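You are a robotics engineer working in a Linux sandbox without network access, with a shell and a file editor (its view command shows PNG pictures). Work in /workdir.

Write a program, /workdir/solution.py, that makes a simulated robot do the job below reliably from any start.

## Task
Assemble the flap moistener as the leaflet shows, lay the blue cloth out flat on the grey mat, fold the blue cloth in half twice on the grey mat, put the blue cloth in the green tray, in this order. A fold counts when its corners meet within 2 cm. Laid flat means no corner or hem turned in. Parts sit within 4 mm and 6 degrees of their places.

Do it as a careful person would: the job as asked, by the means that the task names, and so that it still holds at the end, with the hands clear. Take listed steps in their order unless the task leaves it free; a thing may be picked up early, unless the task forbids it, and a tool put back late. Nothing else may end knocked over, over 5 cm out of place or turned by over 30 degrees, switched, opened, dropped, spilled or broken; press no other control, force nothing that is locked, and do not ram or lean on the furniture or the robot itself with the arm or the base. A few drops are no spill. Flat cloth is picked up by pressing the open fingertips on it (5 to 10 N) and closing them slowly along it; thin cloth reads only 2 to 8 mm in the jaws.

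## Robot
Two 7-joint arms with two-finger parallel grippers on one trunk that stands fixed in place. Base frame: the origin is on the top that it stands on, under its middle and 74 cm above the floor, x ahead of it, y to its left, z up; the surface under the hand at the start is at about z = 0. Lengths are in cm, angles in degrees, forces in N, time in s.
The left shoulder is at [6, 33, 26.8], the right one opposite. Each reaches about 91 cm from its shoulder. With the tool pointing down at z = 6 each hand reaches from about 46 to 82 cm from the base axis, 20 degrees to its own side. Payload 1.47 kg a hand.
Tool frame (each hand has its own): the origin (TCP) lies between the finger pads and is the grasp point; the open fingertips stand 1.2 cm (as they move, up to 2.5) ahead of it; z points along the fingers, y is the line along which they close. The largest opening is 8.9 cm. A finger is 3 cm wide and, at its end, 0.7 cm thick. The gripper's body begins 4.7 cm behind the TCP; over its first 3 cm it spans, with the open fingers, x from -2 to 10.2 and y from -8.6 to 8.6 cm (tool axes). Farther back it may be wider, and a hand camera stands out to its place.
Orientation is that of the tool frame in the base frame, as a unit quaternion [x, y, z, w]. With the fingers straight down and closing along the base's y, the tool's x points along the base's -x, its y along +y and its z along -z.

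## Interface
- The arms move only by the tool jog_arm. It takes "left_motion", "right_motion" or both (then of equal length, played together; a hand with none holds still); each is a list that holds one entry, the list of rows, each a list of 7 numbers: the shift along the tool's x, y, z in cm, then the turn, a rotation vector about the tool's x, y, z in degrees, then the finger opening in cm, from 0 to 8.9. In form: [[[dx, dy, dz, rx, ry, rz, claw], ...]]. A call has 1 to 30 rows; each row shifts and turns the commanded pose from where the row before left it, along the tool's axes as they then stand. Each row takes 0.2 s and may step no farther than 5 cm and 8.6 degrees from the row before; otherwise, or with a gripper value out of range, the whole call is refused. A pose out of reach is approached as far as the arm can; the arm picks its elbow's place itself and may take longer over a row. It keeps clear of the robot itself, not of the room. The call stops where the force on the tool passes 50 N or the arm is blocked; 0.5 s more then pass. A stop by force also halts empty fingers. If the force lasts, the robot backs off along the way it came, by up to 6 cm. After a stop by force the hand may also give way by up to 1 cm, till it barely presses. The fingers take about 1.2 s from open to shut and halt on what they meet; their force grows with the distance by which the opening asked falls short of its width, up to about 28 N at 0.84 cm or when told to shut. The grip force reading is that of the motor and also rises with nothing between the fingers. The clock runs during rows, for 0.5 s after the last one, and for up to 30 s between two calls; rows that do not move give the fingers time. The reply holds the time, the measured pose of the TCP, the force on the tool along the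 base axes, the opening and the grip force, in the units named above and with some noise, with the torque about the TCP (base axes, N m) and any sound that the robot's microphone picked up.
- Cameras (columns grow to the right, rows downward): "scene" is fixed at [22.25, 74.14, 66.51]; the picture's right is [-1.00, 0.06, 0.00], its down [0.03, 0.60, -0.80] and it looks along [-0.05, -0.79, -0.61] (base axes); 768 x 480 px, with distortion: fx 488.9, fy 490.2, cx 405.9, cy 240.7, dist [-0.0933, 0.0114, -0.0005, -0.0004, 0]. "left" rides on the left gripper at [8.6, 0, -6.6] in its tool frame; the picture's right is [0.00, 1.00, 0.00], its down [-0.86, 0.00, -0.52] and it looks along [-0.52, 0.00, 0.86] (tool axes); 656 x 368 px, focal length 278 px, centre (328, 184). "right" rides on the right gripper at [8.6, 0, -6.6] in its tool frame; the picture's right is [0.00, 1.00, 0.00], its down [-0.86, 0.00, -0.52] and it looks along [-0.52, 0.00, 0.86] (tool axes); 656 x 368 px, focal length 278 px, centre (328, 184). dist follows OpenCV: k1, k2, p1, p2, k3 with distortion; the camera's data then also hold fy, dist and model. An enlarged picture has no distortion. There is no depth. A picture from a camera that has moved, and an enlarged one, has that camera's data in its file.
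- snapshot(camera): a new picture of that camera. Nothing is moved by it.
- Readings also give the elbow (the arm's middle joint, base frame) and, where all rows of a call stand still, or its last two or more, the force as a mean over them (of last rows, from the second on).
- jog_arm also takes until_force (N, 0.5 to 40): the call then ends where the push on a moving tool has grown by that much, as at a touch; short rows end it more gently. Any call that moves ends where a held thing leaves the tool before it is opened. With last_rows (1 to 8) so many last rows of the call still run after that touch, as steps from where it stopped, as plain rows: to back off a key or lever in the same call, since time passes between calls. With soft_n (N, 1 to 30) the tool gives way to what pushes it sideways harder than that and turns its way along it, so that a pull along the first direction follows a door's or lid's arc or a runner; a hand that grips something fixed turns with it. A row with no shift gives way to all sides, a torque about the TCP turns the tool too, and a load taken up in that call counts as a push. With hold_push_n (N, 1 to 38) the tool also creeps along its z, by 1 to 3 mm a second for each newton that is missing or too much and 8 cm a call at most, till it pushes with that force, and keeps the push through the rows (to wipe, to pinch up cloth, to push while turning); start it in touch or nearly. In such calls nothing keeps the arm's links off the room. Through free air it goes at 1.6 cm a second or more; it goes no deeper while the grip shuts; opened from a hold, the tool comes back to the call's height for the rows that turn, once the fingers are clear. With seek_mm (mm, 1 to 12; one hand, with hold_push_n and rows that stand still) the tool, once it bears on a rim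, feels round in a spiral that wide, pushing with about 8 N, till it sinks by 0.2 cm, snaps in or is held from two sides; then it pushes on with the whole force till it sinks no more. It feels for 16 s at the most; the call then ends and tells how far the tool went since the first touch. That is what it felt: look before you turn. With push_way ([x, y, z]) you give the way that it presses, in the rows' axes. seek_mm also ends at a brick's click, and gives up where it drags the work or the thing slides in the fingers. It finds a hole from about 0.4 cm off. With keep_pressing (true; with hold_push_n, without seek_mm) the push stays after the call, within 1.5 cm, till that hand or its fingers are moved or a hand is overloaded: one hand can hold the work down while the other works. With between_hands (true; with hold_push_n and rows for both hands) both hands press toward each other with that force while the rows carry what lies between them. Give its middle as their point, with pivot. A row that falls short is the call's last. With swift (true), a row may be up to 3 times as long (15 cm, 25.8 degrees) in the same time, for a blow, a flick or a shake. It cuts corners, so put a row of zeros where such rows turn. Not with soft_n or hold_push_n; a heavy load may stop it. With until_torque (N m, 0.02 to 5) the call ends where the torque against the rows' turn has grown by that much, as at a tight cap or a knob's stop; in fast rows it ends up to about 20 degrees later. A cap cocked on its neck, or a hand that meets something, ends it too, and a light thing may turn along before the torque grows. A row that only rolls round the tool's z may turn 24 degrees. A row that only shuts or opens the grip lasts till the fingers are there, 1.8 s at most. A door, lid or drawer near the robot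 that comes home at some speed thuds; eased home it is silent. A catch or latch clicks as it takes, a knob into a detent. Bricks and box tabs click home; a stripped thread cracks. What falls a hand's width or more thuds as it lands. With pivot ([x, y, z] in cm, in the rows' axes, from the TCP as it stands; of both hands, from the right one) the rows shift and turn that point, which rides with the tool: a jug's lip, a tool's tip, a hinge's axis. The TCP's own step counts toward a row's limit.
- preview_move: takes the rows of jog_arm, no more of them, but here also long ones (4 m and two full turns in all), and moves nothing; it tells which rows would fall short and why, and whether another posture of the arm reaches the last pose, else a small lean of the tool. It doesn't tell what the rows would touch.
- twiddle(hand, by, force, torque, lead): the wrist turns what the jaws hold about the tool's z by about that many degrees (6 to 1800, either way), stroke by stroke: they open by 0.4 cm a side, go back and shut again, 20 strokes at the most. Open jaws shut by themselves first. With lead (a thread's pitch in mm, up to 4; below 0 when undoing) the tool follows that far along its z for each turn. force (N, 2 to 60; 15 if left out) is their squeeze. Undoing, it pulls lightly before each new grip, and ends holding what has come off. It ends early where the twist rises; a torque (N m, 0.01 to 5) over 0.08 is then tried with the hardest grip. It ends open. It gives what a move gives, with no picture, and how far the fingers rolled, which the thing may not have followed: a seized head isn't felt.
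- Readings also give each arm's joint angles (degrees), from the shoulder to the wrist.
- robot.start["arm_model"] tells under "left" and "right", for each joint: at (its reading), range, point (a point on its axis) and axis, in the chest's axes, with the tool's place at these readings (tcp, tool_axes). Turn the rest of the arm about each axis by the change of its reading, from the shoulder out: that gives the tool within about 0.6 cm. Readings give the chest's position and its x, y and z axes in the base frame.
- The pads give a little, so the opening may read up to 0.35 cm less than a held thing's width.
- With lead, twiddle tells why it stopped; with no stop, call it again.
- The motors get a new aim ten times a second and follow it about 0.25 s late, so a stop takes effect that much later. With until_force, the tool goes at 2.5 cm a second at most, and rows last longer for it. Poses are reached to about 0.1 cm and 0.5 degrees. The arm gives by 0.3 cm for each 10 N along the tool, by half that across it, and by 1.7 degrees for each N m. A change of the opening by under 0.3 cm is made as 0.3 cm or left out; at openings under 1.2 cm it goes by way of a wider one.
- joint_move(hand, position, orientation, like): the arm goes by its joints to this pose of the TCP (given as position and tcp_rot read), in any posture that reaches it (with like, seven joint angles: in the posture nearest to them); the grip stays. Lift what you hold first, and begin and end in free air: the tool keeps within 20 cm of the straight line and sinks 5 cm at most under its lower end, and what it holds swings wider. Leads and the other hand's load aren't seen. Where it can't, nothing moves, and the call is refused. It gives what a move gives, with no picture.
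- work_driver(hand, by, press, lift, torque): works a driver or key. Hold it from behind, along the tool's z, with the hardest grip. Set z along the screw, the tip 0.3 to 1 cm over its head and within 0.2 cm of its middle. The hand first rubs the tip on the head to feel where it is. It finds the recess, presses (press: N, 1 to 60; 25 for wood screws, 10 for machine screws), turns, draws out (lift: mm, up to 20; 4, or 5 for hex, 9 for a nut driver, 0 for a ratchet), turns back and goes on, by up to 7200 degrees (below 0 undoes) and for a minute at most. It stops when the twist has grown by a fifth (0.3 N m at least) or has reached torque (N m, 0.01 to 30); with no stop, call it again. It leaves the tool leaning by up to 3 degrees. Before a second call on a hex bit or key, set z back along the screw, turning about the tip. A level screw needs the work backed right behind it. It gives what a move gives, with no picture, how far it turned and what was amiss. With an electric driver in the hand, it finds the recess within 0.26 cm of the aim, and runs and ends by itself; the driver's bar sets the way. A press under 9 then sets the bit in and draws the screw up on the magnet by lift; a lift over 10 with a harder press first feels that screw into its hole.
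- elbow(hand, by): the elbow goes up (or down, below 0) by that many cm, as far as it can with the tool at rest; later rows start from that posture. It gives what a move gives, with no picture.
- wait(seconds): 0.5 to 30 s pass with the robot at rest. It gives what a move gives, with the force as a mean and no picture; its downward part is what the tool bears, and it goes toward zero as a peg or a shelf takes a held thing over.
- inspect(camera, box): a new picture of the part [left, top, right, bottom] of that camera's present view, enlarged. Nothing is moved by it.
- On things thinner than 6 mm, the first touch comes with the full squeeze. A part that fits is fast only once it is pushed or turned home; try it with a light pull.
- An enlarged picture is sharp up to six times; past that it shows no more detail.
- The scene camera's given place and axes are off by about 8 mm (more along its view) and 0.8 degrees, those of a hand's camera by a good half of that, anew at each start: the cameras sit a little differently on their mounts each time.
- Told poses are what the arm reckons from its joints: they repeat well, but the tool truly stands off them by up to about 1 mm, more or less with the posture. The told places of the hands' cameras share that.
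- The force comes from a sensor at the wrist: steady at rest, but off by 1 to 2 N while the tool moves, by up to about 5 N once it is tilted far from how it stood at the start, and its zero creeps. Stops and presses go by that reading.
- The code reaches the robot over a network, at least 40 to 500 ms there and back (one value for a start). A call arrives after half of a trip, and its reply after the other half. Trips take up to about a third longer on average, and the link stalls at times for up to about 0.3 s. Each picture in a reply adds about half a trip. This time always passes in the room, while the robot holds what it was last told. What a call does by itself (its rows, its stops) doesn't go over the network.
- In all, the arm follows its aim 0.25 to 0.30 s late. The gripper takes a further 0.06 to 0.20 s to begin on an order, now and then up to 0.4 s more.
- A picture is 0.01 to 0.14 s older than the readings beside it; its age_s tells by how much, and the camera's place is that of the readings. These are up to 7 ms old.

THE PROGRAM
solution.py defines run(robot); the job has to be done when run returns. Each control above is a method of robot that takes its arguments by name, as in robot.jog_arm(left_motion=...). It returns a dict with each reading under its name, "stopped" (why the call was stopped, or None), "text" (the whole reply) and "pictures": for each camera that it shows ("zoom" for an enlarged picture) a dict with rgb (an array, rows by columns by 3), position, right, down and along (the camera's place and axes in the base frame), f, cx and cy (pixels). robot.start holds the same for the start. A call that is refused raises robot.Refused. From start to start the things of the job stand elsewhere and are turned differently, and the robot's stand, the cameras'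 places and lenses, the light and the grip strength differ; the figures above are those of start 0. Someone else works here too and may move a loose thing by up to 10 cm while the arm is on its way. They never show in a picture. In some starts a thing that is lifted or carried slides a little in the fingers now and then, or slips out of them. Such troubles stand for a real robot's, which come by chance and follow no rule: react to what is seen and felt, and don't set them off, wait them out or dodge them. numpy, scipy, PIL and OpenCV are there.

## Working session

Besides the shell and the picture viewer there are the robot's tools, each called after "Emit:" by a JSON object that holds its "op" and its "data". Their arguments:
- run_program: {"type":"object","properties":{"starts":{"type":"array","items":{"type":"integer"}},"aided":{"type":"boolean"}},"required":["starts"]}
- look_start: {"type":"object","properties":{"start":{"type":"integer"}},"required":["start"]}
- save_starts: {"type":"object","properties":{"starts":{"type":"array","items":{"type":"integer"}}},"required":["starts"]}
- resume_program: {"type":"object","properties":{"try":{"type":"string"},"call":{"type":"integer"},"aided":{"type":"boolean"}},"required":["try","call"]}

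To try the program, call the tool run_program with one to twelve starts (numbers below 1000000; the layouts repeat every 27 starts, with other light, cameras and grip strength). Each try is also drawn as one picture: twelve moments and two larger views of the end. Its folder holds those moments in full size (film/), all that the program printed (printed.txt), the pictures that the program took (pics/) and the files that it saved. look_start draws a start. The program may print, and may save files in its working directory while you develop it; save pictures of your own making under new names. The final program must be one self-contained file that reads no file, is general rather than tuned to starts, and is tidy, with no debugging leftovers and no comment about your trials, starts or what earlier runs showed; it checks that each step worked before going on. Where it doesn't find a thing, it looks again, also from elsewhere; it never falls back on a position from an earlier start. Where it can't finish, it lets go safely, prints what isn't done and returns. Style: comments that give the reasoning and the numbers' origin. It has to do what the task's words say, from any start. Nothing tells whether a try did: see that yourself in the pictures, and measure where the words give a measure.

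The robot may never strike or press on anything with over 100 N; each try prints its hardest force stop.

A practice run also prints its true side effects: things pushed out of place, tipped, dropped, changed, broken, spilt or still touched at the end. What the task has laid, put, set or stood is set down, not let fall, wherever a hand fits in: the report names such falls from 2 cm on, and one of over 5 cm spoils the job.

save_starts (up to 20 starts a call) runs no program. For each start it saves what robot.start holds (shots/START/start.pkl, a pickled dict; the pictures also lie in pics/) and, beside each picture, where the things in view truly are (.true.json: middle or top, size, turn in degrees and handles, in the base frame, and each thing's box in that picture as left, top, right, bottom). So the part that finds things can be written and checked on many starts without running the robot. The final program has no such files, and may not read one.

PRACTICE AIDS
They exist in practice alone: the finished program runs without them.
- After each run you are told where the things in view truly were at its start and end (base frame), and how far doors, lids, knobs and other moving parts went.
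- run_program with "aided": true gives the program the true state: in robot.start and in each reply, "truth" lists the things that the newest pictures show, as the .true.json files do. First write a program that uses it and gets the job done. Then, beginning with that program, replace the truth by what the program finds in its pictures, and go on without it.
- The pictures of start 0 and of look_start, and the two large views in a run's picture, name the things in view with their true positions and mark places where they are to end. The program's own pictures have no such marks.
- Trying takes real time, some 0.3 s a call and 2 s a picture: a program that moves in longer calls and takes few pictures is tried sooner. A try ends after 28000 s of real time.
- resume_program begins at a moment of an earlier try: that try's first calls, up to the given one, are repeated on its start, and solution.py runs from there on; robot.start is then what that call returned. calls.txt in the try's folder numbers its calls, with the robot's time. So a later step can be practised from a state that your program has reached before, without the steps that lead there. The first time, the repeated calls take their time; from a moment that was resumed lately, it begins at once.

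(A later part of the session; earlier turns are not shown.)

```bash
cd /workdir; cat src/j_cloth.py
```

```text
# ---------------------------------------------------------------------------------------------
# Handling the cloth
# ---------------------------------------------------------------------------------------------

CLOTH_HOVER = 9.0        # clear of the crumpled cloth, which stands up to 6.5 high
HOLDING = 0.05           # the jaws read 0.00 when empty, about 0.1 on one layer
FIRM = 0.14              # and 0.16 or more on a tuft, which holds much better
LAYER = 0.16             # a layer's thickness under a fingertip, from the wrist's torque
# A pinch is the jaws' opening, and how far inside the cloth's edge the inner finger stands.
CORNER_PINCH = (3.0, 3.3)


class Grip:
    """A place to pinch. The inner finger stays there while the outer one gathers the cloth.

    With both fingers on the cloth (`layers` is 0), or with pads that rock, only the uppermost
    layer comes up. To get them all, the outer finger has to scrape along the top beside them.
    """

    def __init__(self, edge, inward, pinch, layers=0, lean=(0.0, 0.0)):
        self.opening, self.depth = pinch
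        self.inward, self.xy, self.lean = inward, edge + inward * self.depth, np.array(lean)
        self.sides, self.layers = (heading(inward) + 90, heading(inward) - 90), layers

    @classmethod
    def on(cls, corner):
        """A pinch creases the cloth for good, so it takes no more of a corner than it must."""
        return cls(corner.xy + corner.inward * max(corner.cut - 1.0, 0), corner.inward, CORNER_PINCH)

    def dip(self, opening):
        """The outward lean that has one fingertip (0.7 thick) on the layers and one on the top."""
        return min(np.degrees(self.layers * LAYER / (opening + 0.7)), 10.0)

    def spots(self, side):
        """Over the place, and down on it."""
        xy = self.xy - self.inward * self.opening / 2
        return (Spot(xy, CLOTH_HOVER, side, self.opening, self.lean),
                Spot(xy - unit(self.lean) * 0.8, 0, side, self.opening,
                     self.lean - self.inward * self.dip(self.opening), self.layers > 0))

    def closing(self, p, r, opening):
        """The poses, 3 to a centimetre, in which the jaws shut about the inner fingertip."""
        def to_inner(gap):
            return np.array([0, np.sign(r[:2, 1] @ self.inward) * (gap + 0.7) / 2, tip_lead(opening)])

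        path, inner = [], p + r @ to_inner(opening)
        for gap in (opening, *np.linspace(opening, 0, int(3 * opening)), 0):
            leaning = turn(at(left_of(self.inward), 0), self.dip(self.opening) - self.dip(gap)) @ r
            path.append((inner - leaning @ to_inner(gap), leaning, gap))
        return path


class ClothHands:
    """What the hands can do with the cloth: see it, pinch it, lead it and let it go."""

    def __init__(self, rig, mat, centre):
        self.rig, self.mat, self.centre = rig, mat, np.array(centre[:2])
        self.arms, self.planner = list(rig.arms.values()), Planner(rig)

    def masked(self, view):
        """The view less the moistener's well, which is as blue as the cloth."""
        well = self.rig.obstacles["well"]
        view.hide(well.centre + (well.corners() - well.centre) * 1.3)
        return view

    def look(self, size=30.0, level=0.2):
        """The cloth's outline, from as many views as it takes to see all round it."""
        views, outline, distance = [], None, 46.0
        for _ in range(4):
            area = Box(self.centre, self.mat[2], size, size, 0).corners()[::2]
            try:
                views.insert(0, self.masked(self.rig.look_down(
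                    area, distance, size < 30 and not views, views[0].pose()[0] if views else None)))
            except Trouble:
                distance = 52.0 if distance < 50 else 38.0
                continue
            outline, whole = trace_cloth(views, self.centre, 36, level)
            if outline is None:
                outline, distance = trace_cloth(views, (28, 0), 72, level)[0], 56.0
            if outline is not None:
                shift, self.centre = dist(outline.centre, self.centre), outline.centre
                if whole and shift < distance / 4:
                    break
        if outline is None:
            raise Trouble("the cloth is not to be seen")
        return outline

    def touch(self, arm, p):
        self.rig.move(arm, p - 0.8 * UP, step=0.3, until_force=3)

    def still_there(self, arm, outline):
        """Whether the cloth near this hand lies as it was seen: someone may have moved it."""
        view, near = self.masked(self.rig.look(arm)), outline.loop[::3]
        out = -left_of(np.roll(near, -2, axis=0) - np.roll(near, 2, axis=0))
        out *= 1.6 / np.linalg.norm(out, axis=1, keepdims=True)
        inside = (near - out)[np.linalg.norm(near - arm.p[:2], axis=1) < 9]
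        outside = (near + out)[np.linalg.norm(near - arm.p[:2], axis=1) < 6]
        right = []
        for points, blue in ((inside, True), (outside, False)):
            pixels = view.project(np.c_[points, np.full(len(points), 0.2)])
            seen = view.sample(navy(view), pixels[None])[0] > CLOTH_BLUE
            right.append((seen == blue)[view.shows(pixels)])
        self.agreement = [(len(r), np.mean(r) if len(r) else 1) for r in right]
        return all(len(r) < 6 or np.mean(r) > least for r, least in zip(right, (0.4, 0.3)))

    def pinch(self, grips, poses, outline):
        """Go to the first two stations, press the open fingertips on the cloth and close them."""
        rig, downs = self.rig, poses[1]
        self.planner.approach(poses)
        rig.move_both([{arm: (p + 2.5 * UP, r, claw) for arm, (p, r, claw) in downs.items()}])
        for arm in downs:
            self.touch(arm, downs[arm][0])
        if not self.still_there(arm, outline):
            raise Trouble("the cloth has been moved")
        for arm, (p, r, opening) in downs.items():
            inward = at(grips[arm].inward, 0)
            for wider in (0.0, 0.6, 1.2):
                if wider:
                    rig.move(arm, at(p, p[2] + 1.2), r, opening + wider)
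                    rig.move(arm, arm.aim_p + inward * wider)
                    self.touch(arm, p + inward * wider)
                rig.jog({arm: grips[arm].closing(arm.aim_p, arm.aim_r, arm.claw)}, hold_push_n=8)
                self.pinched(arm, wider)
                if arm.opening > FIRM:
                    break
            if arm.opening < HOLDING:
                raise Trouble(f"the {arm.name} hand does not catch the cloth")
            if grips[arm].layers > 1 and self.left_behind(arm, grips[arm]) > 2:
                raise Trouble(f"the {arm.name} hand has missed a layer")

    def left_behind(self, arm, grip):
        """How much of the place where the pinched edge lay is still blue."""
        marks = [grip.xy - grip.inward * (grip.depth - s) + left_of(grip.inward) * t * min(s, 1) / 2
                 for s in np.arange(0.4, grip.depth - 2.2, 0.1) for t in (-1, -0.5, 0, 0.5, 1)]
        view = self.masked(self.rig.look(arm, Box(grip.xy, 0, 12, 12, 0).corners()))
        pixels = view.project(np.c_[marks, np.full(len(marks), 0.1)])
        blue = (view.sample(navy(view), pixels[None])[0] > CLOTH_BLUE)[view.shows(pixels)]
        return blue.sum() / max(len(blue), 8)

    def pinched(self, arm, wider):
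        pass

    def lead(self, poses, step=3.0):
        """Take the holding hands through these stations."""
        stopped = self.rig.move_both(poses, step)
        if stopped or any(arm.opening < HOLDING for arm in poses[0]):
            raise Trouble(stopped or "the cloth slipped out of the fingers")

    def release(self, arms, away=None):
        """Open these hands and lift them off the cloth, on to the station `away` if one is given."""
        rig = self.rig
        rig.jog({arm: [(arm.aim_p, arm.aim_r, max(arm.claw, 3.0))] for arm in arms})
        for arm in arms:
            arm.busy = False
        stations = [{arm: (arm.aim_p - 4 * arm.aim_r[:, 2], arm.aim_r, arm.claw) for arm in arms}]
        if away is not None:
            stations.append({arm: (*away[arm][:2], arm.claw) for arm in arms})
        with contextlib.suppress(Trouble):
            rig.move_both(stations, 4.0)
        for arm in arms:
            rig.withdraw(arm, 6.0)

    def stroke(self, edge, inward, depth):
        """Smooth a curled corner: one fingertip holds the cloth `depth` inside it, and the other
        brushes outward over it as the jaws open. False if no hand gets there."""
        narrow = 1.2
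        found = self.planner.one_hand([(0, [Spot(edge + inward * (depth - opening / 2), z, side, opening)
                                    for z, opening in ((7, narrow), (0, narrow), (0, FULL_OPEN),
                                                       (7, FULL_OPEN))])
                               for side in (heading(inward) + 90, heading(inward) - 90)])
        if found is None:
            return False
        arm, poses, _ = found
        self.planner.approach(poses)
        # Leaning by 3 degrees puts the push on the holding finger; else the cloth slides along.
        p, r = poses[1][arm][0], turn(at(left_of(inward), 0), 3) @ poses[1][arm][1]
        self.rig.move(arm, p + 2.5 * UP, r)
        self.touch(arm, p)
        start, outward = arm.aim_p, r[:, 1] * -np.sign(r[:2, 1] @ inward)
        self.rig.jog({arm: [(start + outward * (opening - narrow) / 2
                             + r[:, 2] * (tip_lead(narrow) - tip_lead(opening)), r, opening)
                            for opening in (narrow, *np.linspace(narrow, FULL_OPEN, 12), FULL_OPEN)]},
                     hold_push_n=4)
        self.release([arm], poses[-1])
        return True

    def slide(self, outline, goal, swing):
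        """Slide the cloth's middle to `goal`, and turn it, with the open fingertips pressed on it.

        They press near the edge that leads, so as to draw the cloth rather than push it, and so
        far to the side that the pull itself turns it (0.38 sides is a square's mean radius).
        For a large turn they press in the middle, which only a folded cloth stands.
        """
        middle = outline.quad().mean(axis=0)
        onward, ways, spin = unit(goal - middle), [], abs(swing) > 25
        aside = np.clip(-0.38 ** 2 * outline.area * np.radians(swing) / (dist(goal, middle) + 1), -8, 8)
        leads = [onward * ahead + left_of(onward) * aside for ahead in np.arange(18, 0, -0.5)]
        lead = next((lead for lead in leads if not spin and min(
            outline.depth(middle + lead + left_of(onward) * s) for s in (-5, 5)) > 2), np.zeros(2))
        for share, side in itertools.product((1, 0.7, 0.4, 0), range(0, 360, 90)):
            ways.append((1 - share + side % 180 / 200, [
                Spot(middle + (goal - middle) * s + way(heading(lead) + swing * s) * np.hypot(*lead) * share,
                     z, heading(onward) + side + swing * s, FULL_OPEN)
                for s, z in ((0, 7), (0, 0), (0.5, 0), (1, 0), (1, 7))]))
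        found = self.planner.one_hand(ways, -2.0)
        if found is None:
            raise Trouble("no hand can slide the cloth")
        arm, poses, _ = found
        self.planner.approach(poses)
        p, r, _ = poses[1][arm]
        self.rig.move(arm, p + 2.5 * UP, r)
        self.touch(arm, p)
        path, offset = [(arm.aim_p, arm.aim_r, FULL_OPEN)], arm.aim_p - p
        for end, end_r, _ in (pose[arm] for pose in poses[2:4]):
            count = int(max(dist(end + offset, path[-1][0]), abs(swing) / 9)) + 1
            path += self.rig.line(path[-1], (end + offset, end_r, FULL_OPEN), count=count)
        self.rig.jog({arm: path}, hold_push_n=4)
        self.centre = goal
        self.release([arm], poses[-1])


class Spreader(ClothHands):
    """Lays the cloth out.

    Hung from one point, its lowest point is a corner. Trailed so over the mat, it shows two
    opposite corners; drawn taut by those, it lies down as a triangle whose short sides are hems;
    drawn taut by a hem, it lies down flat.
    """

    HELD_IN = CORNER_PINCH[1] / np.sqrt(2)     # a held corner's place, in from each hem

    def __init__(self, rig, mat, centre):
        super().__init__(rig, mat, centre)
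        self.home = mat[:2]                    # the cloth is spread near here
        self.head = None                       # where it was let go, if it was last trailed
        self.widest, self.stuck, self.trails = 0.0, 0, 0

    def ease(self, xy):
        """0 where a hand can come straight down; below that, by how many cm it is hemmed in."""
        point = at(xy, 1)[None]
        return min(0, dist(xy, (0, 0)) - 17, *(dist(xy, arm.base) - 22 for arm in self.arms),
                   *(thing.distance(point)[0] - 7 for thing in self.rig.obstacles.values()))

    def free(self, points):
        """How far cloth that lay on these points would be from things, robot and the top's edge."""
        feet = np.vstack([MAST[:1]] + [arm.shape[:1] for arm in self.arms])
        edge = (points[:, :2] - self.mat[:2]) @ self.rig.obstacles["wall"].normal + EDGE_FROM_MAT
        return min(gap(np.c_[points, 0 * points[:, 0]], feet), edge.min(),
                   *(thing.distance(points).min() - 1 for thing in self.rig.obstacles.values()))

    def on_mat(self, along, across):
        """The point this far from the mat's middle along it, and across it toward the wall."""
        back = self.rig.obstacles["wall"].normal
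        return self.mat[:2] + along * left_of(back) + across * back

    def room_for(self, middle, toward, length, depth):
        marks = np.linspace(-0.5, 0.5, 11)
        cover = np.array([(x * depth, y * length, 0.5) for x in marks for y in marks])
        return self.free(placed(cover, (*middle, toward)))

    def beds(self, by_hem):
        """Places to lay the square or the triangle, best first: (cost, middle, travel heading).

        The hands' next work will be at its corners, so those have to be easy to get at.
        """
        length, depth = (CLOTH_SIDE, CLOTH_SIDE) if by_hem else (38.0, 22.0)
        beds, home = [], self.home
        for u, v, toward in itertools.product(range(-12, 13, 3), range(-9, 19, 3),
                                              range(0, 360, 90 if by_hem else 45)):
            middle, toward = self.on_mat(u, v), self.mat[2] + toward
            ahead, aside = way(toward) * (depth / 2 - 2), way(toward + 90) * (length / 2 - 2)
            corners = [middle + a * ahead + b * aside * (a > 0 or by_hem)
                       for a in (1, -1) for b in (1, -1)]
            if self.room_for(middle, toward, length, depth) > 2.5:
                beds.append((dist(middle, home) / 20 - sum(map(self.ease, corners)) / 3, middle, toward))
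        return sorted(beds, key=lambda bed: bed[0])[:60]

    def abreast(self, middle, across, span, z, cameras, twist=0.0):
        """A station of both hands; `across` is the heading from the right one to the left one.

        With a twist of 45 the jaws close along the diagonals of a cloth that lies to the left
        of that heading.
        """
        return {arm: Spot(middle + sign * way(across) * span / 2, z, across + camera + sign * twist)
                for arm, sign, camera in zip(self.arms, (1, -1), cameras)}

    def laying(self, bed, across, cameras, run_up, span):
        """Stations from hanging to lying. The way follows the curve in which the cloth trails
        over the mat, so that it is drawn a little all the while and its corners straighten."""
        by_hem, toward = span < CLOTH_SIDE, way(bed[2])
        hang = CLOTH_SIDE - self.HELD_IN if by_hem else 22.0
        end = bed[1] + toward * (CLOTH_SIDE / 2 - self.HELD_IN if by_hem else 10)
        twist = 45 * by_hem * np.sign(way(across + 90) @ -toward)
        return [self.abreast(end - toward * back, across, span - 0.4 * share, z, cameras, twist * share)
                for back, z, share in ((hang + run_up, hang + 4, 0), (hang - 3, hang - 4, 0),
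                                       (0.45 * hang, 0.55 * hang, 0.2), (3, 4.5, 0.8), (0, 0.6, 1))]

    def lifting(self, holds, hanging, cameras):
        """Stations from holds {arm: (point, side)} to the station where the cloth hangs."""
        (left, _), (right, _) = (holds[arm] for arm in self.arms)
        high = [hanging[arm].tip for arm in self.arms]
        across, middle = heading(left - right), (left + right)[:2] / 2
        swing, goal = wrap(heading(high[0] - high[1]) - across), (high[0] + high[1])[:2] / 2
        span = min(dist(left, right) - 1.0, dist(*high))
        first = self.abreast(middle, across, span, max(left[2], 12), cameras)
        return [{arm: Spot(spot.tip, spot.tip[2], spot.side + wrap(holds[arm][1] - spot.side) / 2)
                 for arm, spot in first.items()},
                self.abreast((middle + goal) / 2, across + swing / 2, span, max(left[2], 26), cameras),
                self.abreast(goal, across + swing, span, high[0][2], cameras)]

    def best_bed(self, beds, holds, span, inside=0, before=(), floor=-9.0):
        """(score, poses up to hanging, how to lay) for hands that hold the cloth at these places.

        `inside` is above 0 if the cloth had better lie to the left of the way from the right hand
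        to the left one, and its size is what the other side costs.
        """
        best, plan = (floor, None, None), self.planner.plan
        start = heading(holds[self.arms[0]][0] - holds[self.arms[1]][0])
        choices = [[c for c in (0, 180) if abs(wrap(holds[arm][1] - start - c)) < 100]
                   for arm in self.arms]
        options = []
        for bed, sense, run_up in itertools.product(beds, (90, -90), (8, 4)):
            swing = abs(wrap(bed[2] + sense - start))
            cost = bed[0] + swing / 300 + (8 - run_up) / 10 + abs(inside) * (inside * sense < 0)
            if swing < 125:
                options.append((cost, bed, bed[2] + sense, run_up))
        for cost, bed, across, run_up in sorted(options, key=lambda option: option[0]):
            for cameras in itertools.product(*choices):
                if 2.0 - cost < best[0] + 0.2:
                    return best
                lay = self.laying(bed, across, cameras, run_up, span)
                below = np.linspace(*(at(spot.tip, 3) for spot in lay[0].values()), 9)
                if self.free(below) < 1 or plan(lay[::-1], best[0] + cost + 0.1)[1] is None:
                    continue
                way_up = [*before, *self.lifting(holds, lay[0], cameras)]
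                score, poses = plan(way_up + lay, best[0] + cost + 0.1)
                if poses is not None and self.planner.passable(poses):
                    best = (score - cost, poses[:len(way_up)], (bed, across, cameras, run_up))
        return best

    def stretch(self, across):
        """Draw the hands apart until the cloth is taut; returns the span that it then has."""
        left, right = self.arms
        slack = (right.force - left.force)[:2] @ way(across) / 2
        for _ in range(4):
            count = int((39 - dist(left.tips(), right.tips())) / 0.8)
            self.rig.jog({arm: [(arm.aim_p + at(way(across), 0) * sign * 0.4 * (k + 1), arm.aim_r, 0)
                                for k in range(max(count, 1))]
                          for arm, sign in ((left, 1), (right, -1))}, until_force=2.5)
            pull = (right.force - left.force)[:2] @ way(across) / 2 - slack
            if min(left.opening, right.opening) < HOLDING:
                break
            if pull > 0.6:
                # The cloth gives by about 0.8 cm for each newton.
                return dist(left.tips(), right.tips()) - 0.8 * min(pull, 2.0) + 0.2
        raise Trouble("the cloth does not come taut")

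    def spread(self, outline, first, last, span, turn_over=False):
        """Take two corners, about this far apart once taut, and lay the cloth from them.

        False if the hands cannot.
        """
        keep = -3.0 if turn_over else 0.5 * (span < CLOTH_SIDE)
        best, beds = (-9.0, None), self.beds(span < CLOTH_SIDE)
        for corners, inside in (((last, first), 1), ((first, last), -1)):
            grips = dict(zip(self.arms, map(Grip.on, corners)))
            for sides in itertools.product(*(grip.sides for grip in grips.values())):
                down = [dict(zip(self.arms, spots)) for spots in zip(
                    *(grip.spots(side) for grip, side in zip(grips.values(), sides)))]
                if self.planner.plan(down)[1] is not None:
                    holds = {arm: (at(grips[arm].xy, 0), side) for arm, side in zip(self.arms, sides)}
                    score, poses, how = self.best_bed(
                        beds, holds, span, inside * keep, down, best[0])
                    if poses is not None:
                        best = (score, poses, how, grips)
        if best[1] is None:
            return False
        _, poses, how, grips = best
        self.pinch(grips, poses, outline)
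        self.lead(poses[2:], 4.0)
        expected, span = span, self.stretch(how[1])
        poses = self.planner.plan(self.laying(*how, span), -3.0)[1]
        if (poses is None or (span < CLOTH_SIDE) != (expected < CLOTH_SIDE)
                or not self.planner.passable(poses)):
            holds = {arm: (arm.tips(), side_of(arm.r)) for arm in self.arms}
            _, way_up, how = self.best_bed(self.beds(span < CLOTH_SIDE), holds, span)
            if way_up is None:
                raise Trouble("the hands have no room to lay the cloth")
            poses = way_up + self.planner.plan(self.laying(*how, span), -20.0)[1]
        self.lead(poses, 2.0)
        self.centre = how[0][1]
        self.release(self.arms, poses[-3])
        return True

    def trailing(self, arm, tip, side, before=()):
        """(score, poses) for lifting the cloth from there and trailing it, 40 cm long, on the top.

        It is to lie crosswise before the robot, with one end handy for each arm.
        """
        lines, best = [], (-9.0, None)
        for u, v, slant, sense in itertools.product((-8, -4, 0, 4, 8), range(-12, 25, 6),
                                                    (-40, -20, 0, 20, 40), (90, -90)):
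            middle, onward = self.on_mat(u, v), way(sense + slant)
            start, end = middle - onward * 21, middle + onward * 19
            if self.free(np.linspace(at(start, 1), at(end, 1), 9)) > 6:
                lines.append((abs(v) / 25 + abs(u) / 50 + abs(slant) / 80 + dist(tip[:2], start) / 100
                              - (self.ease(start + 3 * onward) + self.ease(end)) / 3, start, onward))
        for cost, start, onward in sorted(lines, key=lambda line: line[0])[:60]:
            for swing in (0, 60, -60):
                if 2.0 - cost - abs(swing) / 200 < best[0] + 0.2:
                    continue
                spots = [*before, Spot(tip, max(tip[2], 14), side),
                         Spot((tip[:2] + start) / 2, max(tip[2], 30), side + swing / 2),
                         *(Spot(start + onward * s, z, side + swing)
                           for s, z in ((0, 39), (14, 28), (28, 14), (38, 4), (40, 1)))]
                score, poses = self.planner.plan([{arm: spot} for spot in spots], best[0] + cost)
                if poses is not None and self.planner.passable(poses):
                    best = max(best, (score - cost - abs(swing) / 200, poses), key=lambda b: b[0])
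        return best

    def lay_trail(self, arm, poses):
        self.lead(poses, 3.5)
        self.head = arm.tips()[:2]
        self.centre = (self.head + poses[-5][arm][0][:2]) / 2
        self.release([arm], poses[-3])

    def trail(self, outline, skip):
        """Take the likeliest of the cloth's own corners, but for the first few, and trail it."""
        def promise(corner):
            if self.head is not None:
                return dist(corner.xy, self.head)
            return (min(*corner.legs, 7) / 7 - corner.oddness()
                    + dist(corner.xy, outline.centre) / 8)

        corners = sorted(outline.corners, key=promise, reverse=True)
        for corner in corners[skip:] + corners[:skip]:
            grip = Grip.on(corner)
            _, poses, arm = max(((*self.trailing(arm, at(grip.xy, 0), side, grip.spots(side)), arm)
                                 for arm in self.arms for side in grip.sides
                                 if self.planner.plan([{arm: s} for s in grip.spots(side)])[1]),
                                key=lambda option: option[0], default=(0, None, None))
            if poses is not None:
                self.pinch({arm: grip}, poses, outline)
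                return self.lay_trail(arm, poses[2:])
        raise Trouble("no hand can take the cloth where it lies")

    def put_down(self):
        """After trouble: let go of the cloth, first trailing it on the top if it hangs."""
        self.planner.known.clear()
        busy = [arm for arm in self.arms if arm.busy]
        high = [arm for arm in busy if arm.opening > HOLDING and arm.claw == 0 and arm.tips()[2] > 6]
        if len(busy) > len(high[:1]):
            self.release([arm for arm in busy if arm not in high[:1]])
        for arm in high[:1]:
            with contextlib.suppress(Trouble):
                poses = self.trailing(arm, arm.tips(), side_of(arm.r))[1]
                if poses is not None:
                    self.rig.make_way(self.rig.other(arm), np.vstack(
                        [self.rig.bulk(arm, arm.posture(*pose[arm][:2])) for pose in poses]))
                    self.lay_trail(arm, poses)
            if arm.busy:
                with contextlib.suppress(Trouble):
                    self.rig.move(arm, at(arm.aim_p, 4), step=2, until_force=5)
                self.release([arm])
        self.rig.regroup()

    def overhang(self, points):
        """How far these points stand out over the mat's edges."""
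        local = (np.asarray(points) - self.mat[:2]) @ turn(UP, self.mat[2])[:2, :2]
        return float((np.abs(local) - np.divide(MAT_SIZE, 2)).max())

    def smooth(self, outline, least):
        """Stroke the corners of which more than `least` is missing; tells for each if it was."""
        quad, done = outline.quad(), []
        for corner in quad:
            cut, diagonal = -outline.depth(corner), unit(quad.mean(axis=0) - corner)
            # A flap's tip lies mirrored in its crease, and the stroke has to begin beyond it.
            crease = outline.loop[np.linalg.norm(outline.loop - corner, axis=1).argmin()]
            inward = unit(diagonal + unit(crease - corner) * np.clip(cut - 1.5, 0, 2))
            if cut > least:
                done.append(self.stroke(corner, inward, max(2 * cut + 3.2, 6.5)))
        return done

    def open_out(self, outline):
        """One step toward lying flat: spread the cloth by two corners, or else trail it by one."""
        share, ends = outline.area / CLOTH_SIDE ** 2, outline.ends()
        self.stuck += 1
        if share > min(self.widest + 0.05, 0.8):
            self.widest, self.stuck = share, 0
        if self.head is not None and dist(ends[0].xy, ends[1].xy) > 31:
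            pairs = [(*ends, 34.0)]
        elif self.head is None and share > 0.33 and self.stuck < 3:
            pairs = [(a, b, 24.0) for doubt, a, b in outline.hems()[:4] if doubt < 1 + share]
        else:
            pairs = []
        # What strokes have not cured is tucked under, and will lie on top once it is turned over.
        if any(self.spread(outline, *pair, share > 0.9) for pair in pairs):
            self.head = None
        else:
            self.widest, self.stuck, self.trails = 0.0, 0, self.trails + 1
            self.trail(outline, self.trails % 3 == 0 and self.head is None)
```

```bash
cd /workdir; cat src/c_robot.py src/g_pair.py
```

```text
class Rig:
    """Both arms, with what is known of the things round them."""

    def __init__(self, robot):
        self.robot = robot
        self.arms = {name: Arm(name, robot.start) for name in HANDS}
        self.obstacles = {}

    def other(self, arm):
        return self.arms["left" if arm.name == "right" else "right"]

    # ---- clearance ----

    def clearance(self, arm, q, opening, skip=(), other=None, load=None):
        """The least gap of the arm in posture q to the room, the mast, itself and `other`.

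        `other` holds the other arm's spheres and `load` those of a held thing, in tool axes.
        Gaps to the robot count 1 cm less, as its own guard keeps about that margin.
        """
        if q is None:
            return -99.0
        links, body, fingers = arm.spheres(q, opening)
        hand = np.vstack([body, fingers])
        if load is not None or arm.halts:
            p, r = arm.chain(q)[:2]
        if load is not None:
            hand = np.vstack([hand, np.c_[load[:, :3] @ r.T + p, load[:, 3]]])
        moving = np.vstack([links[arm.link_of >= 2], hand])
        least = min(gap(moving, MAST), gap(hand, links[arm.link_of <= 3]),
                    gap(links[arm.link_of == 6], links[arm.link_of <= 2]) + 1.0) - 1.0
        if other is not None:
            least = min(least, gap(moving, other) - 1.0)
        least = min(least, float((body[:, 2] - body[:, 3]).min()) + 1.0)
        if any(dist(p, halt_p) < 5 and np.trace(r.T @ halt_r) > 2.7 for halt_p, halt_r in arm.halts):
            least = min(least, 0.0)
        for name, thing in self.obstacles.items():
            if name not in skip:
                least = min(least, float((thing.distance(moving[:, :3]) - moving[:, 3]).min()))
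        return least

    def bulk(self, arm, q=None, opening=None):
        """All of an arm's spheres, as it stands or in posture q, for the other arm to keep off.

        The guard stops an arm about 1.4 cm sooner before the other's base and shoulder.
        """
        links, body, fingers = arm.spheres(arm.q if q is None else q,
                                           arm.claw if opening is None else opening)
        links[arm.link_of <= 2, 3] += 1.4
        return np.vstack([links, body, fingers])

    def trunk(self, arm):
        """The part of bulk() that stays where it is in any posture."""
        return arm.shape[arm.link_of <= 1] + (0, 0, 0, 1.4)

    def best_posture(self, arm, p, r, opening, skip=(), other=None, enough=2.5):
        """(clearance, posture) for a pose; the elbow swings aside only where that gains room."""
        best = (-99.0, None)
        for swing in (0, 30, -30, 55, -55):
            q = arm.posture(p, r, swing)
            room = self.clearance(arm, q, opening, skip, other)
            room = min(room, enough) - abs(swing) / 40 if swing else room
            if room > best[0]:
                best = (room, q)
            if best[0] >= enough - abs(swing) / 40 or (q is None and dist(p[:2], arm.base) > 30):
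                break
        return best

    # ---- calls ----

    def take(self, reply):
        for arm in self.arms.values():
            arm.read(reply)
        return reply

    def jog(self, paths, **options):
        """Lead one or both hands through {arm: [(position, axes, opening), ...]}.

        Returns why the robot stopped, or None; raises Trouble where an arm fell short.
        """
        count = max(len(path) for path in paths.values())
        for first in range(0, count, 30):
            motions = {}
            for arm, path in paths.items():
                rows = []
                for index in range(first, min(first + 30, count)):
                    p, r, claw = path[min(index, len(path) - 1)]
                    rows.append([*(arm.aim_r.T @ (p - arm.aim_p)).tolist(),
                                 *rotvec(arm.aim_r.T @ r).tolist(), float(claw)])
                    arm.aim_p, arm.aim_r, arm.claw = p, r, claw
                motions[arm.name + "_motion"] = [rows]
            reply = self.take(self.robot.jog_arm(**motions, **options))
            short = "out of reach" in reply["text"]
            astray = [arm for arm in paths if dist(arm.aim_p, arm.p) > 0.7]
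            for arm in paths:
                if short or arm in astray or reply["stopped"] or "hold_push_n" in options:
                    arm.aim_p, arm.aim_r = arm.p, arm.r
            if reply["stopped"]:
                return reply["stopped"]
            if short and astray:
                astray[0].halts.append((astray[0].p, astray[0].r))
                raise Trouble(f"the {astray[0].name} arm cannot reach its aim")
        return None

    @staticmethod
    def line(start, end, step=4.0, count=None):
        """Poses along the straight way between two (position, axes, opening)."""
        (p0, r0, c0), (p1, r1, c1) = start, end
        swing = rotvec(r0.T @ r1)
        count = count or int(max(1, np.ceil(dist(p0, p1) / step),
                                 np.ceil(np.linalg.norm(swing) / 8.0)))
        return [(p0 + (np.asarray(p1) - p0) * s, r0 @ from_rotvec(swing * s), c0 + (c1 - c0) * s)
                for s in np.arange(1, count + 1) / count]

    def move(self, arm, p=None, r=None, claw=None, step=4.0, **options):
        """Go straight to a pose; what is left out stays as it is."""
        claw = arm.claw if claw is None else claw
        end = (arm.aim_p if p is None else np.asarray(p, float),
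               arm.aim_r if r is None else r, claw)
        return self.jog({arm: self.line((arm.aim_p, arm.aim_r, claw), end, step)}, **options)

    def move_both(self, stations, step=3.0, **options):
        """Lead hands in step through stations, each {arm: (position, axes, opening)}."""
        now = {arm: (arm.aim_p, arm.aim_r, arm.claw) for arm in stations[0]}
        paths = {arm: [] for arm in now}
        for station in stations:
            count = max(len(self.line(now[arm], station[arm], step)) for arm in now)
            for arm in now:
                paths[arm] += self.line(now[arm], station[arm], count=count)
            now = station
        return self.jog(paths, **options)

    def settle(self, arm, p, r, within=0.03):
        """Trim the pose until the joints report it: a plain move may end 1 mm and 0.5 deg off."""
        for _ in range(3):
            if dist(arm.p, p) < within and np.linalg.norm(rotvec(arm.r.T @ r)) < 0.3:
                break
            arm.aim_p, arm.aim_r = arm.p, arm.r
            self.move(arm, p, r)

    def repose(self, arm, q):
        """Bring the arm into posture q by its joints."""
        p, r = arm.chain(q)[:2]
        try:
            self.take(self.robot.joint_move(
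                hand=arm.name, position=p.tolist(), like=q.tolist(),
                orientation=Rotation.from_matrix(r).as_quat().tolist()))
        except self.robot.Refused as refusal:
            raise Trouble(f"the {arm.name} arm cannot change its posture: {refusal}") from None
        arm.aim_p, arm.aim_r = (p, r) if dist(p, arm.p) < 0.5 else (arm.p, arm.r)

    # ---- ways through the room ----

    def sweep(self, arm, q0, q1):
        """Postures from q0 to q1, so close together that each is one row from the last."""
        count = 1
        while True:
            qs = np.linspace(q0, q1, count + 1)
            poses = [arm.chain(q)[:2] for q in qs]
            worst = max(max(dist(a[0], b[0]) / 4.2, np.linalg.norm(rotvec(a[1].T @ b[1])) / 7.8)
                        for a, b in zip(poses, poses[1:]))
            if worst <= 1:
                return list(qs[1:])
            count = max(count + 1, int(count * worst))

    def climb(self, arm, q, height, drift):
        """Postures that take the tool up to this height, or None.

        Close to the robot it also drifts forward, out from under the shoulders.
        """
        p, r = arm.chain(q)[:2]
        top, qs = at(p[:2] + (drift * (p[0] < 22), 0), max(height, p[2])), [q]
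        if dist(p, top) > 0.2:
            for point in np.linspace(p, top, int(np.ceil(dist(p, top) / 4)) + 1)[1:]:
                qs.append(arm.follow(point, r, qs[-1]))
                if qs[-1] is None:
                    return None
        return qs

    def route(self, arm, goal, opening, other, skip=(), load=None):
        """Postures of the lowest safe way, up, across by the joints and down; or None."""
        def room(q):
            return self.clearance(arm, q, opening, skip, other, load)

        start = arm.follow(arm.aim_p, arm.aim_r, arm.q)
        start = arm.q if start is None else start
        # Close to its ends the way may be as tight as they are.
        at_start, at_goal = min(room(start) - 0.5, 2.0), min(room(goal) - 0.5, 2.0)
        low = min(arm.p[2], arm.chain(goal)[0][2])
        best, heights = (-1.2, None), [h for h in (7, 9, 11, 14, 18, 24, 31, 38, 45) if h > low + 1]
        for drift, height in itertools.product((0, 12), [low] + heights):
            rise, fall = (self.climb(arm, q, height, drift) for q in (start, goal))
            if rise is None or fall is None:
                continue
            upright = min(min(map(room, rise)) - at_start, min(map(room, fall)) - at_goal)
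            for across in self.crossings(arm, rise[-1], fall[-1]):
                if min(arm.chain(q)[0][2] for q in across) < min(height - 1.0, 14):
                    continue
                spare = min(upright, min(map(room, across)) - max(min(at_start, at_goal), 1.0))
                if spare > best[0]:
                    best = (spare, rise[1:] + across + fall[-2::-1])
                if spare >= 0:
                    return best[1]
        return best[1]

    def crossings(self, arm, q0, q1):
        """Ways between two postures: direct, then bowed outward round the mast or the base."""
        middle = (q0 + q1) / 2
        p, r = arm.chain(middle)[:2]
        p[2] = max(p[2], min(arm.chain(q)[0][2] for q in (q0, q1)))
        out = at(unit(p[:2] - arm.base), 0)
        for shift in (0 * out, 6 * out, -6 * out, 12 * out, np.array([12.0, 0, 0])):
            via = arm.follow(p + shift, r, middle)
            if via is not None:
                yield self.sweep(arm, q0, via) + self.sweep(arm, via, q1)

    def fixed_bulk(self, arm):
        """The spheres of an arm that others must go round: an idle arm makes way but its base."""
        return self.bulk(arm) if arm.busy else self.trunk(arm)

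    def make_way(self, arm, spheres, always=False):
        """Swing an idle arm aside, unless it is well clear of these spheres already."""
        def aside(q, enough):
            """The shoulder cannot get far, but its bulge can be turned away."""
            _, shoulder, rest = np.split(self.bulk(arm, q), np.searchsorted(arm.link_of, (2, 3)))
            return min(gap(rest, spheres), enough) + 5 * min(gap(shoulder[1:], spheres) - 3.0, 0)

        if arm.busy or (aside(arm.q, 8) == 8 and not always):
            return
        other, parks = self.bulk(self.other(arm)), []
        for bearing, radius in itertools.product(range(-135, 136, 15), (30, 40)):
            pose = at(arm.base + radius * way(bearing), 36), hand_down(bearing)
            q = arm.posture(*pose)
            if self.clearance(arm, q, FULL_OPEN, (), self.trunk(self.other(arm))) > 3:
                parks.append((aside(q, 12) - np.abs(q - arm.q)[:4].max() / 30, q, pose))
        for _, q, pose in sorted(parks, key=lambda park: -park[0])[:8]:
            postures = self.route(arm, q, arm.opening, other)
            if postures is not None:
                return self.drive(arm, postures, (*pose, arm.claw))
        raise Trouble(f"the {arm.name} arm cannot make way")

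    def regroup(self):
        """After trouble: lift both hands and park them well apart, to begin afresh from there."""
        for arm in self.arms.values():
            arm.busy = False
            self.withdraw(arm)
        waiting = sorted(self.arms.values(), key=lambda arm: -dist(arm.p[:2], arm.base))
        for arm in waiting * 2:
            with contextlib.suppress(Trouble):
                if arm in waiting:
                    self.make_way(arm, self.bulk(self.other(arm)), always=True)
                    waiting.remove(arm)

    def travel(self, arm, p, r, claw=None, skip=(), load=None, also_clear=None):
        """Take the hand to a pose anywhere, round the known obstacles and the other arm."""
        claw = arm.claw if claw is None else claw
        p, widest, other = np.asarray(p, float), max(claw, arm.opening), self.other(arm)
        goal = self.best_posture(arm, p, r, claw, skip, self.fixed_bulk(other))[1]
        postures = None if goal is None else self.route(
            arm, goal, widest, self.fixed_bulk(other), skip, load)
        if postures is not None and not other.busy:
            swept = [self.bulk(arm, q, widest) for q in postures[::-2]]
            self.make_way(other, np.vstack(swept + ([] if also_clear is None else [also_clear])))
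            postures = self.route(arm, goal, widest, self.bulk(other), skip, load)
        if postures is None:
            raise Trouble(f"the {arm.name} arm has no free way to {np.round(p)}")
        self.drive(arm, postures, (p, r, claw))

    def drive(self, arm, postures, end):
        path = [(*arm.chain(q)[:2], end[2]) for q in postures[:-1]] + [end]
        path = [pose for a, b in zip([(arm.aim_p, arm.aim_r, end[2])] + path, path)
                for pose in self.line(a, b, 4.8)]
        stopped = self.jog({arm: path})
        if stopped:
            raise Trouble(stopped)
        # The robot picks the elbow's place itself; bring it back where it has wandered.
        if abs(arm.q[2] - postures[-1][2]) > 22 and arm.p[2] > 12 and not arm.busy:
            with contextlib.suppress(Trouble):
                self.repose(arm, postures[-1])

    def withdraw(self, arm, height=12.0):
        """Take a hand up and out of a tight place, by short steps toward more room."""
        other = self.bulk(self.other(arm))
        steps = [3 * UP] + [at(way(angle) * 3, rise) for rise in (3, 0) for angle in range(0, 360, 45)]

        def room(p):
            return min(self.clearance(arm, arm.follow(p, arm.r, arm.q), arm.claw, (), other), 2.0)

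        for _ in range(10):
            if arm.p[2] > height and room(arm.p) > 1:
                return
            step = max(steps, key=lambda step: room(arm.p + step) + step[2] / 5)
            try:
                self.move(arm, arm.p + step, arm.r, until_force=8)
            except Trouble:
                steps = [other_step for other_step in steps if other_step is not step]

    # ---- looking ----

    def look(self, arm, points=None):
        """A view from this hand's camera; enlarged to these points, if any are given."""
        if points is None:
            picture = self.robot.snapshot(camera=arm.name)["pictures"][arm.name]
        else:
            box = arm.frame_round(points)
            picture = self.robot.inspect(camera=arm.name, box=box)["pictures"]["zoom"]
        own, other = arm.spheres(arm.q, arm.opening)[0][arm.link_of <= 4], self.other(arm)
        view = View(picture, arm, np.vstack([MAST, own, *other.spheres(other.q, other.opening)]))
        if "leaflet" in self.obstacles:
            hide_leaflet(view, self.obstacles["leaflet"])
        return view

    def look_down(self, points, distance, enlarge=False, not_from=None):
        """Take an idle hand to where its camera shows these points well, and return its view."""
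        middle, options = np.mean(points, axis=0), []
        for arm in [arm for arm in self.arms.values() if not arm.busy]:
            other = self.fixed_bulk(self.other(arm))
            for side, tilt in itertools.product(range(0, 360, 30), (0, 12, 24)):
                # The fingers fill the foot of the picture, so the points go 7 degrees higher up.
                r = hand_down(side, CAMERA_LEAN - 7 - tilt)
                eye = middle - distance * (r @ turn((0, 1, 0), 7 - CAMERA_LEAN))[:, 2]
                p = eye - r @ CAMERA_AT
                q = arm.posture(p, r)
                room = self.clearance(arm, q, FULL_OPEN, (), other)
                if room < 1.5 or (not_from is not None and dist(eye, not_from) < distance / 4):
                    continue
                sight = np.vstack([beads(eye + (x - eye) * 0.3, x + UP * 2, 1.5) for x in points])
                robot = np.vstack([MAST, other, self.bulk(arm, q)[:np.sum(arm.link_of <= 4)]])
                score = (min(room, 3) + min(gap(sight, robot), 0) - tilt / 20
                         - np.abs(q - arm.q).max() / 80 - max(abs(q[6]) - 110, 0) / 30)
                options.append((score, arm, p, r, sight))
        for _, arm, p, r, sight in sorted(options, key=lambda option: -option[0])[:4]:
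            try:
                self.travel(arm, p, r, FULL_OPEN, also_clear=sight)
                return self.look(arm, points if enlarge else None)
            except Trouble:
                continue
        raise Trouble(f"no hand gets a view of {np.round(middle)}")


# ---------------------------------------------------------------------------------------------
# Fitting the arms to ways of the fingertips
# ---------------------------------------------------------------------------------------------

LEANS = [np.zeros(2)] + [size * way(angle) for size in (14, 28) for angle in range(0, 360, 45)]
LEAST_ROOM = 0.3         # no pose with less clearance is used
NO_WAY = (-99.0, None)


def tip_pose(tip, side, opening, lean=(0.0, 0.0)):
    """(position, axes, opening) with the fingertips at `tip` and the wrist leaning by `lean`.

    The height is that of their lowest edge: a pad is 3 cm wide and 0.7 cm thick.
    """
    r = from_rotvec([-lean[1], lean[0], 0.0]) @ hand_down(side)
    rise = 1.5 * abs(r[2, 0]) + (opening / 2 + 0.7) * abs(r[2, 1])
    return np.asarray(tip, float) + UP * rise - r[:, 2] * tip_lead(opening), r, opening


class Spot:
    """Where a hand's fingertips are to be, with the heading of its camera and its opening."""

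    def __init__(self, xy, z, side, opening=0.0, lean=(0.0, 0.0), stiff=False):
        self.tip, self.side, self.opening, self.lean = at(xy, z), side, opening, np.array(lean)
        self.key, self.stiff = tuple(np.round(np.r_[self.tip, side % 360, opening, lean], 1)), stiff

    def leans(self):
        """The further leans that it allows. On the top, both fingertips have to touch, so there
        the hand may only rock along the pads."""
        if self.stiff:
            return LEANS[:1]
        return LEANS if self.tip[2] > 0 else [rock * way(self.side) for rock in (0, 10, -10, 20, -20)]

    def cost(self, lean):
        """Leaning does most harm where the cloth is taken up or laid down."""
        return np.linalg.norm(lean) / np.interp(self.tip[2], (0, 2.5, 8), (15, 20, 50))

    def pose(self, lean):
        """A pad that leans touches the top with its edge, so that edge goes to the place."""
        shift = at(unit(lean), 0) * -0.8 * (self.tip[2] <= 0)
        return tip_pose(self.tip + shift, self.side, self.opening, self.lean + lean)


class Planner:
    """Fits one or two arms to a row of stations {arm: Spot}, leaning the hands only if need be."""

    def __init__(self, rig):
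        self.rig, self.known = rig, {}

    def option(self, arm, spot, lean):
        """(clearance, pose, posture, spheres) of one arm, were the other out of its way."""
        key = (arm.name, spot.key, *np.round(lean))
            rig, pose = self.rig, spot.pose(lean)
            q = arm.posture(pose[0], pose[1])
            room = rig.clearance(arm, q, spot.opening, (), rig.trunk(rig.other(arm)))
            self.known[key] = (room, pose, q, None if q is None else rig.bulk(arm, q, spot.opening))

    def fit(self, arm, spot, floor, other=None):
        """(score, pose, posture, spheres) of the least leaning option that has room."""
        best = (-99.0, None, None, None)
        for lean in spot.leans():
            if max(best[0], floor) >= 2.0 - spot.cost(lean):
                break
            room, pose, q, bulk = self.option(arm, spot, lean)
            if room > LEAST_ROOM and other is not None:
                room = min(room, gap(bulk, other) - 1.0)
            if room > LEAST_ROOM:
                score = min(room, 2.0) - spot.cost(lean) - max(abs(q[6]) - 125, 0) / 30
                best = max(best, (score, pose, q, bulk), key=lambda fit: fit[0])
        return best

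    def plan(self, stations, floor=-1.0):
        """(score, poses): the least clearance, less a little for leaning; NO_WAY under `floor`."""
        least, poses, before = 2.0, [], {}
        for station in stations:
            fits = {arm: self.fit(arm, spot, floor) for arm, spot in station.items()}
            if min(fit[0] for fit in fits.values()) < floor:
                return NO_WAY
            if len(fits) == 2 and gap(*(fit[3] for fit in fits.values())) < 3:
                for arm in list(fits) * 2:
                    others = fits[self.rig.other(arm)][3]
                    fits[arm] = max(self.fit(arm, station[arm], floor, others),
                                    (-98.0, *fits[arm][1:]), key=lambda fit: fit[0])
            least = min(least, *(fit[0] for fit in fits.values()))
            # The wrist cannot roll through its stop between two stations.
            if least < floor or any(abs(fits[arm][2][6] - before[arm][2][6]) > 130 for arm in before):
                return NO_WAY
            before = fits
            poses.append({arm: fit[1] for arm, fit in fits.items()})
        return least, poses

    def passable(self, poses):
        """Whether the arms keep clear on the straight ways between these stations too."""
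        rig = self.rig
        for start, end in zip(poses, poses[1:]):
            count = max(len(rig.line(start[arm], end[arm])) for arm in start) // 2 + 1
            ways = {arm: rig.line(start[arm], end[arm], count=count)[:-1] for arm in start}
            for index in range(count - 1):
                qs = {arm: arm.posture(*ways[arm][index][:2]) for arm in start}
                if any(q is None for q in qs.values()):
                    return False
                for arm, q in qs.items():
                    other = rig.other(arm)
                    spheres = rig.bulk(other, qs[other], 0) if other in qs else rig.trunk(other)
                    if rig.clearance(arm, q, ways[arm][index][2], (), spheres) < 0:
                        return False
        return True

    def one_hand(self, ways, floor=-1.5):
        """(arm, poses, index) for the best of these (cost, spots) with either hand, or None."""
        best = (floor, None)
        for index, (cost, spots) in enumerate(ways):
            for arm in self.rig.arms.values():
                score, poses = self.plan([{arm: spot} for spot in spots], best[0] + cost)
                if poses is not None and score - cost > best[0] and self.passable(poses):
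                    best = (score - cost, (arm, poses, index))
        return best[1]

    def approach(self, poses):
        """Bring the hands to the first of these stations, and an idle arm out of their way."""
        rig, hovers = self.rig, poses[0]
        for arm in hovers if len(hovers) == 1 else ():
            rig.make_way(rig.other(arm), np.vstack(
                [rig.bulk(arm, arm.posture(*pose[arm][:2])) for pose in poses]))
        for order in itertools.permutations(hovers):
            try:
                for arm in order:
                    rig.travel(arm, *hovers[arm])
                    arm.busy = True
                return
            except Trouble as trouble:
                last = trouble
                for arm in hovers:
                    arm.busy = False
        raise last
```

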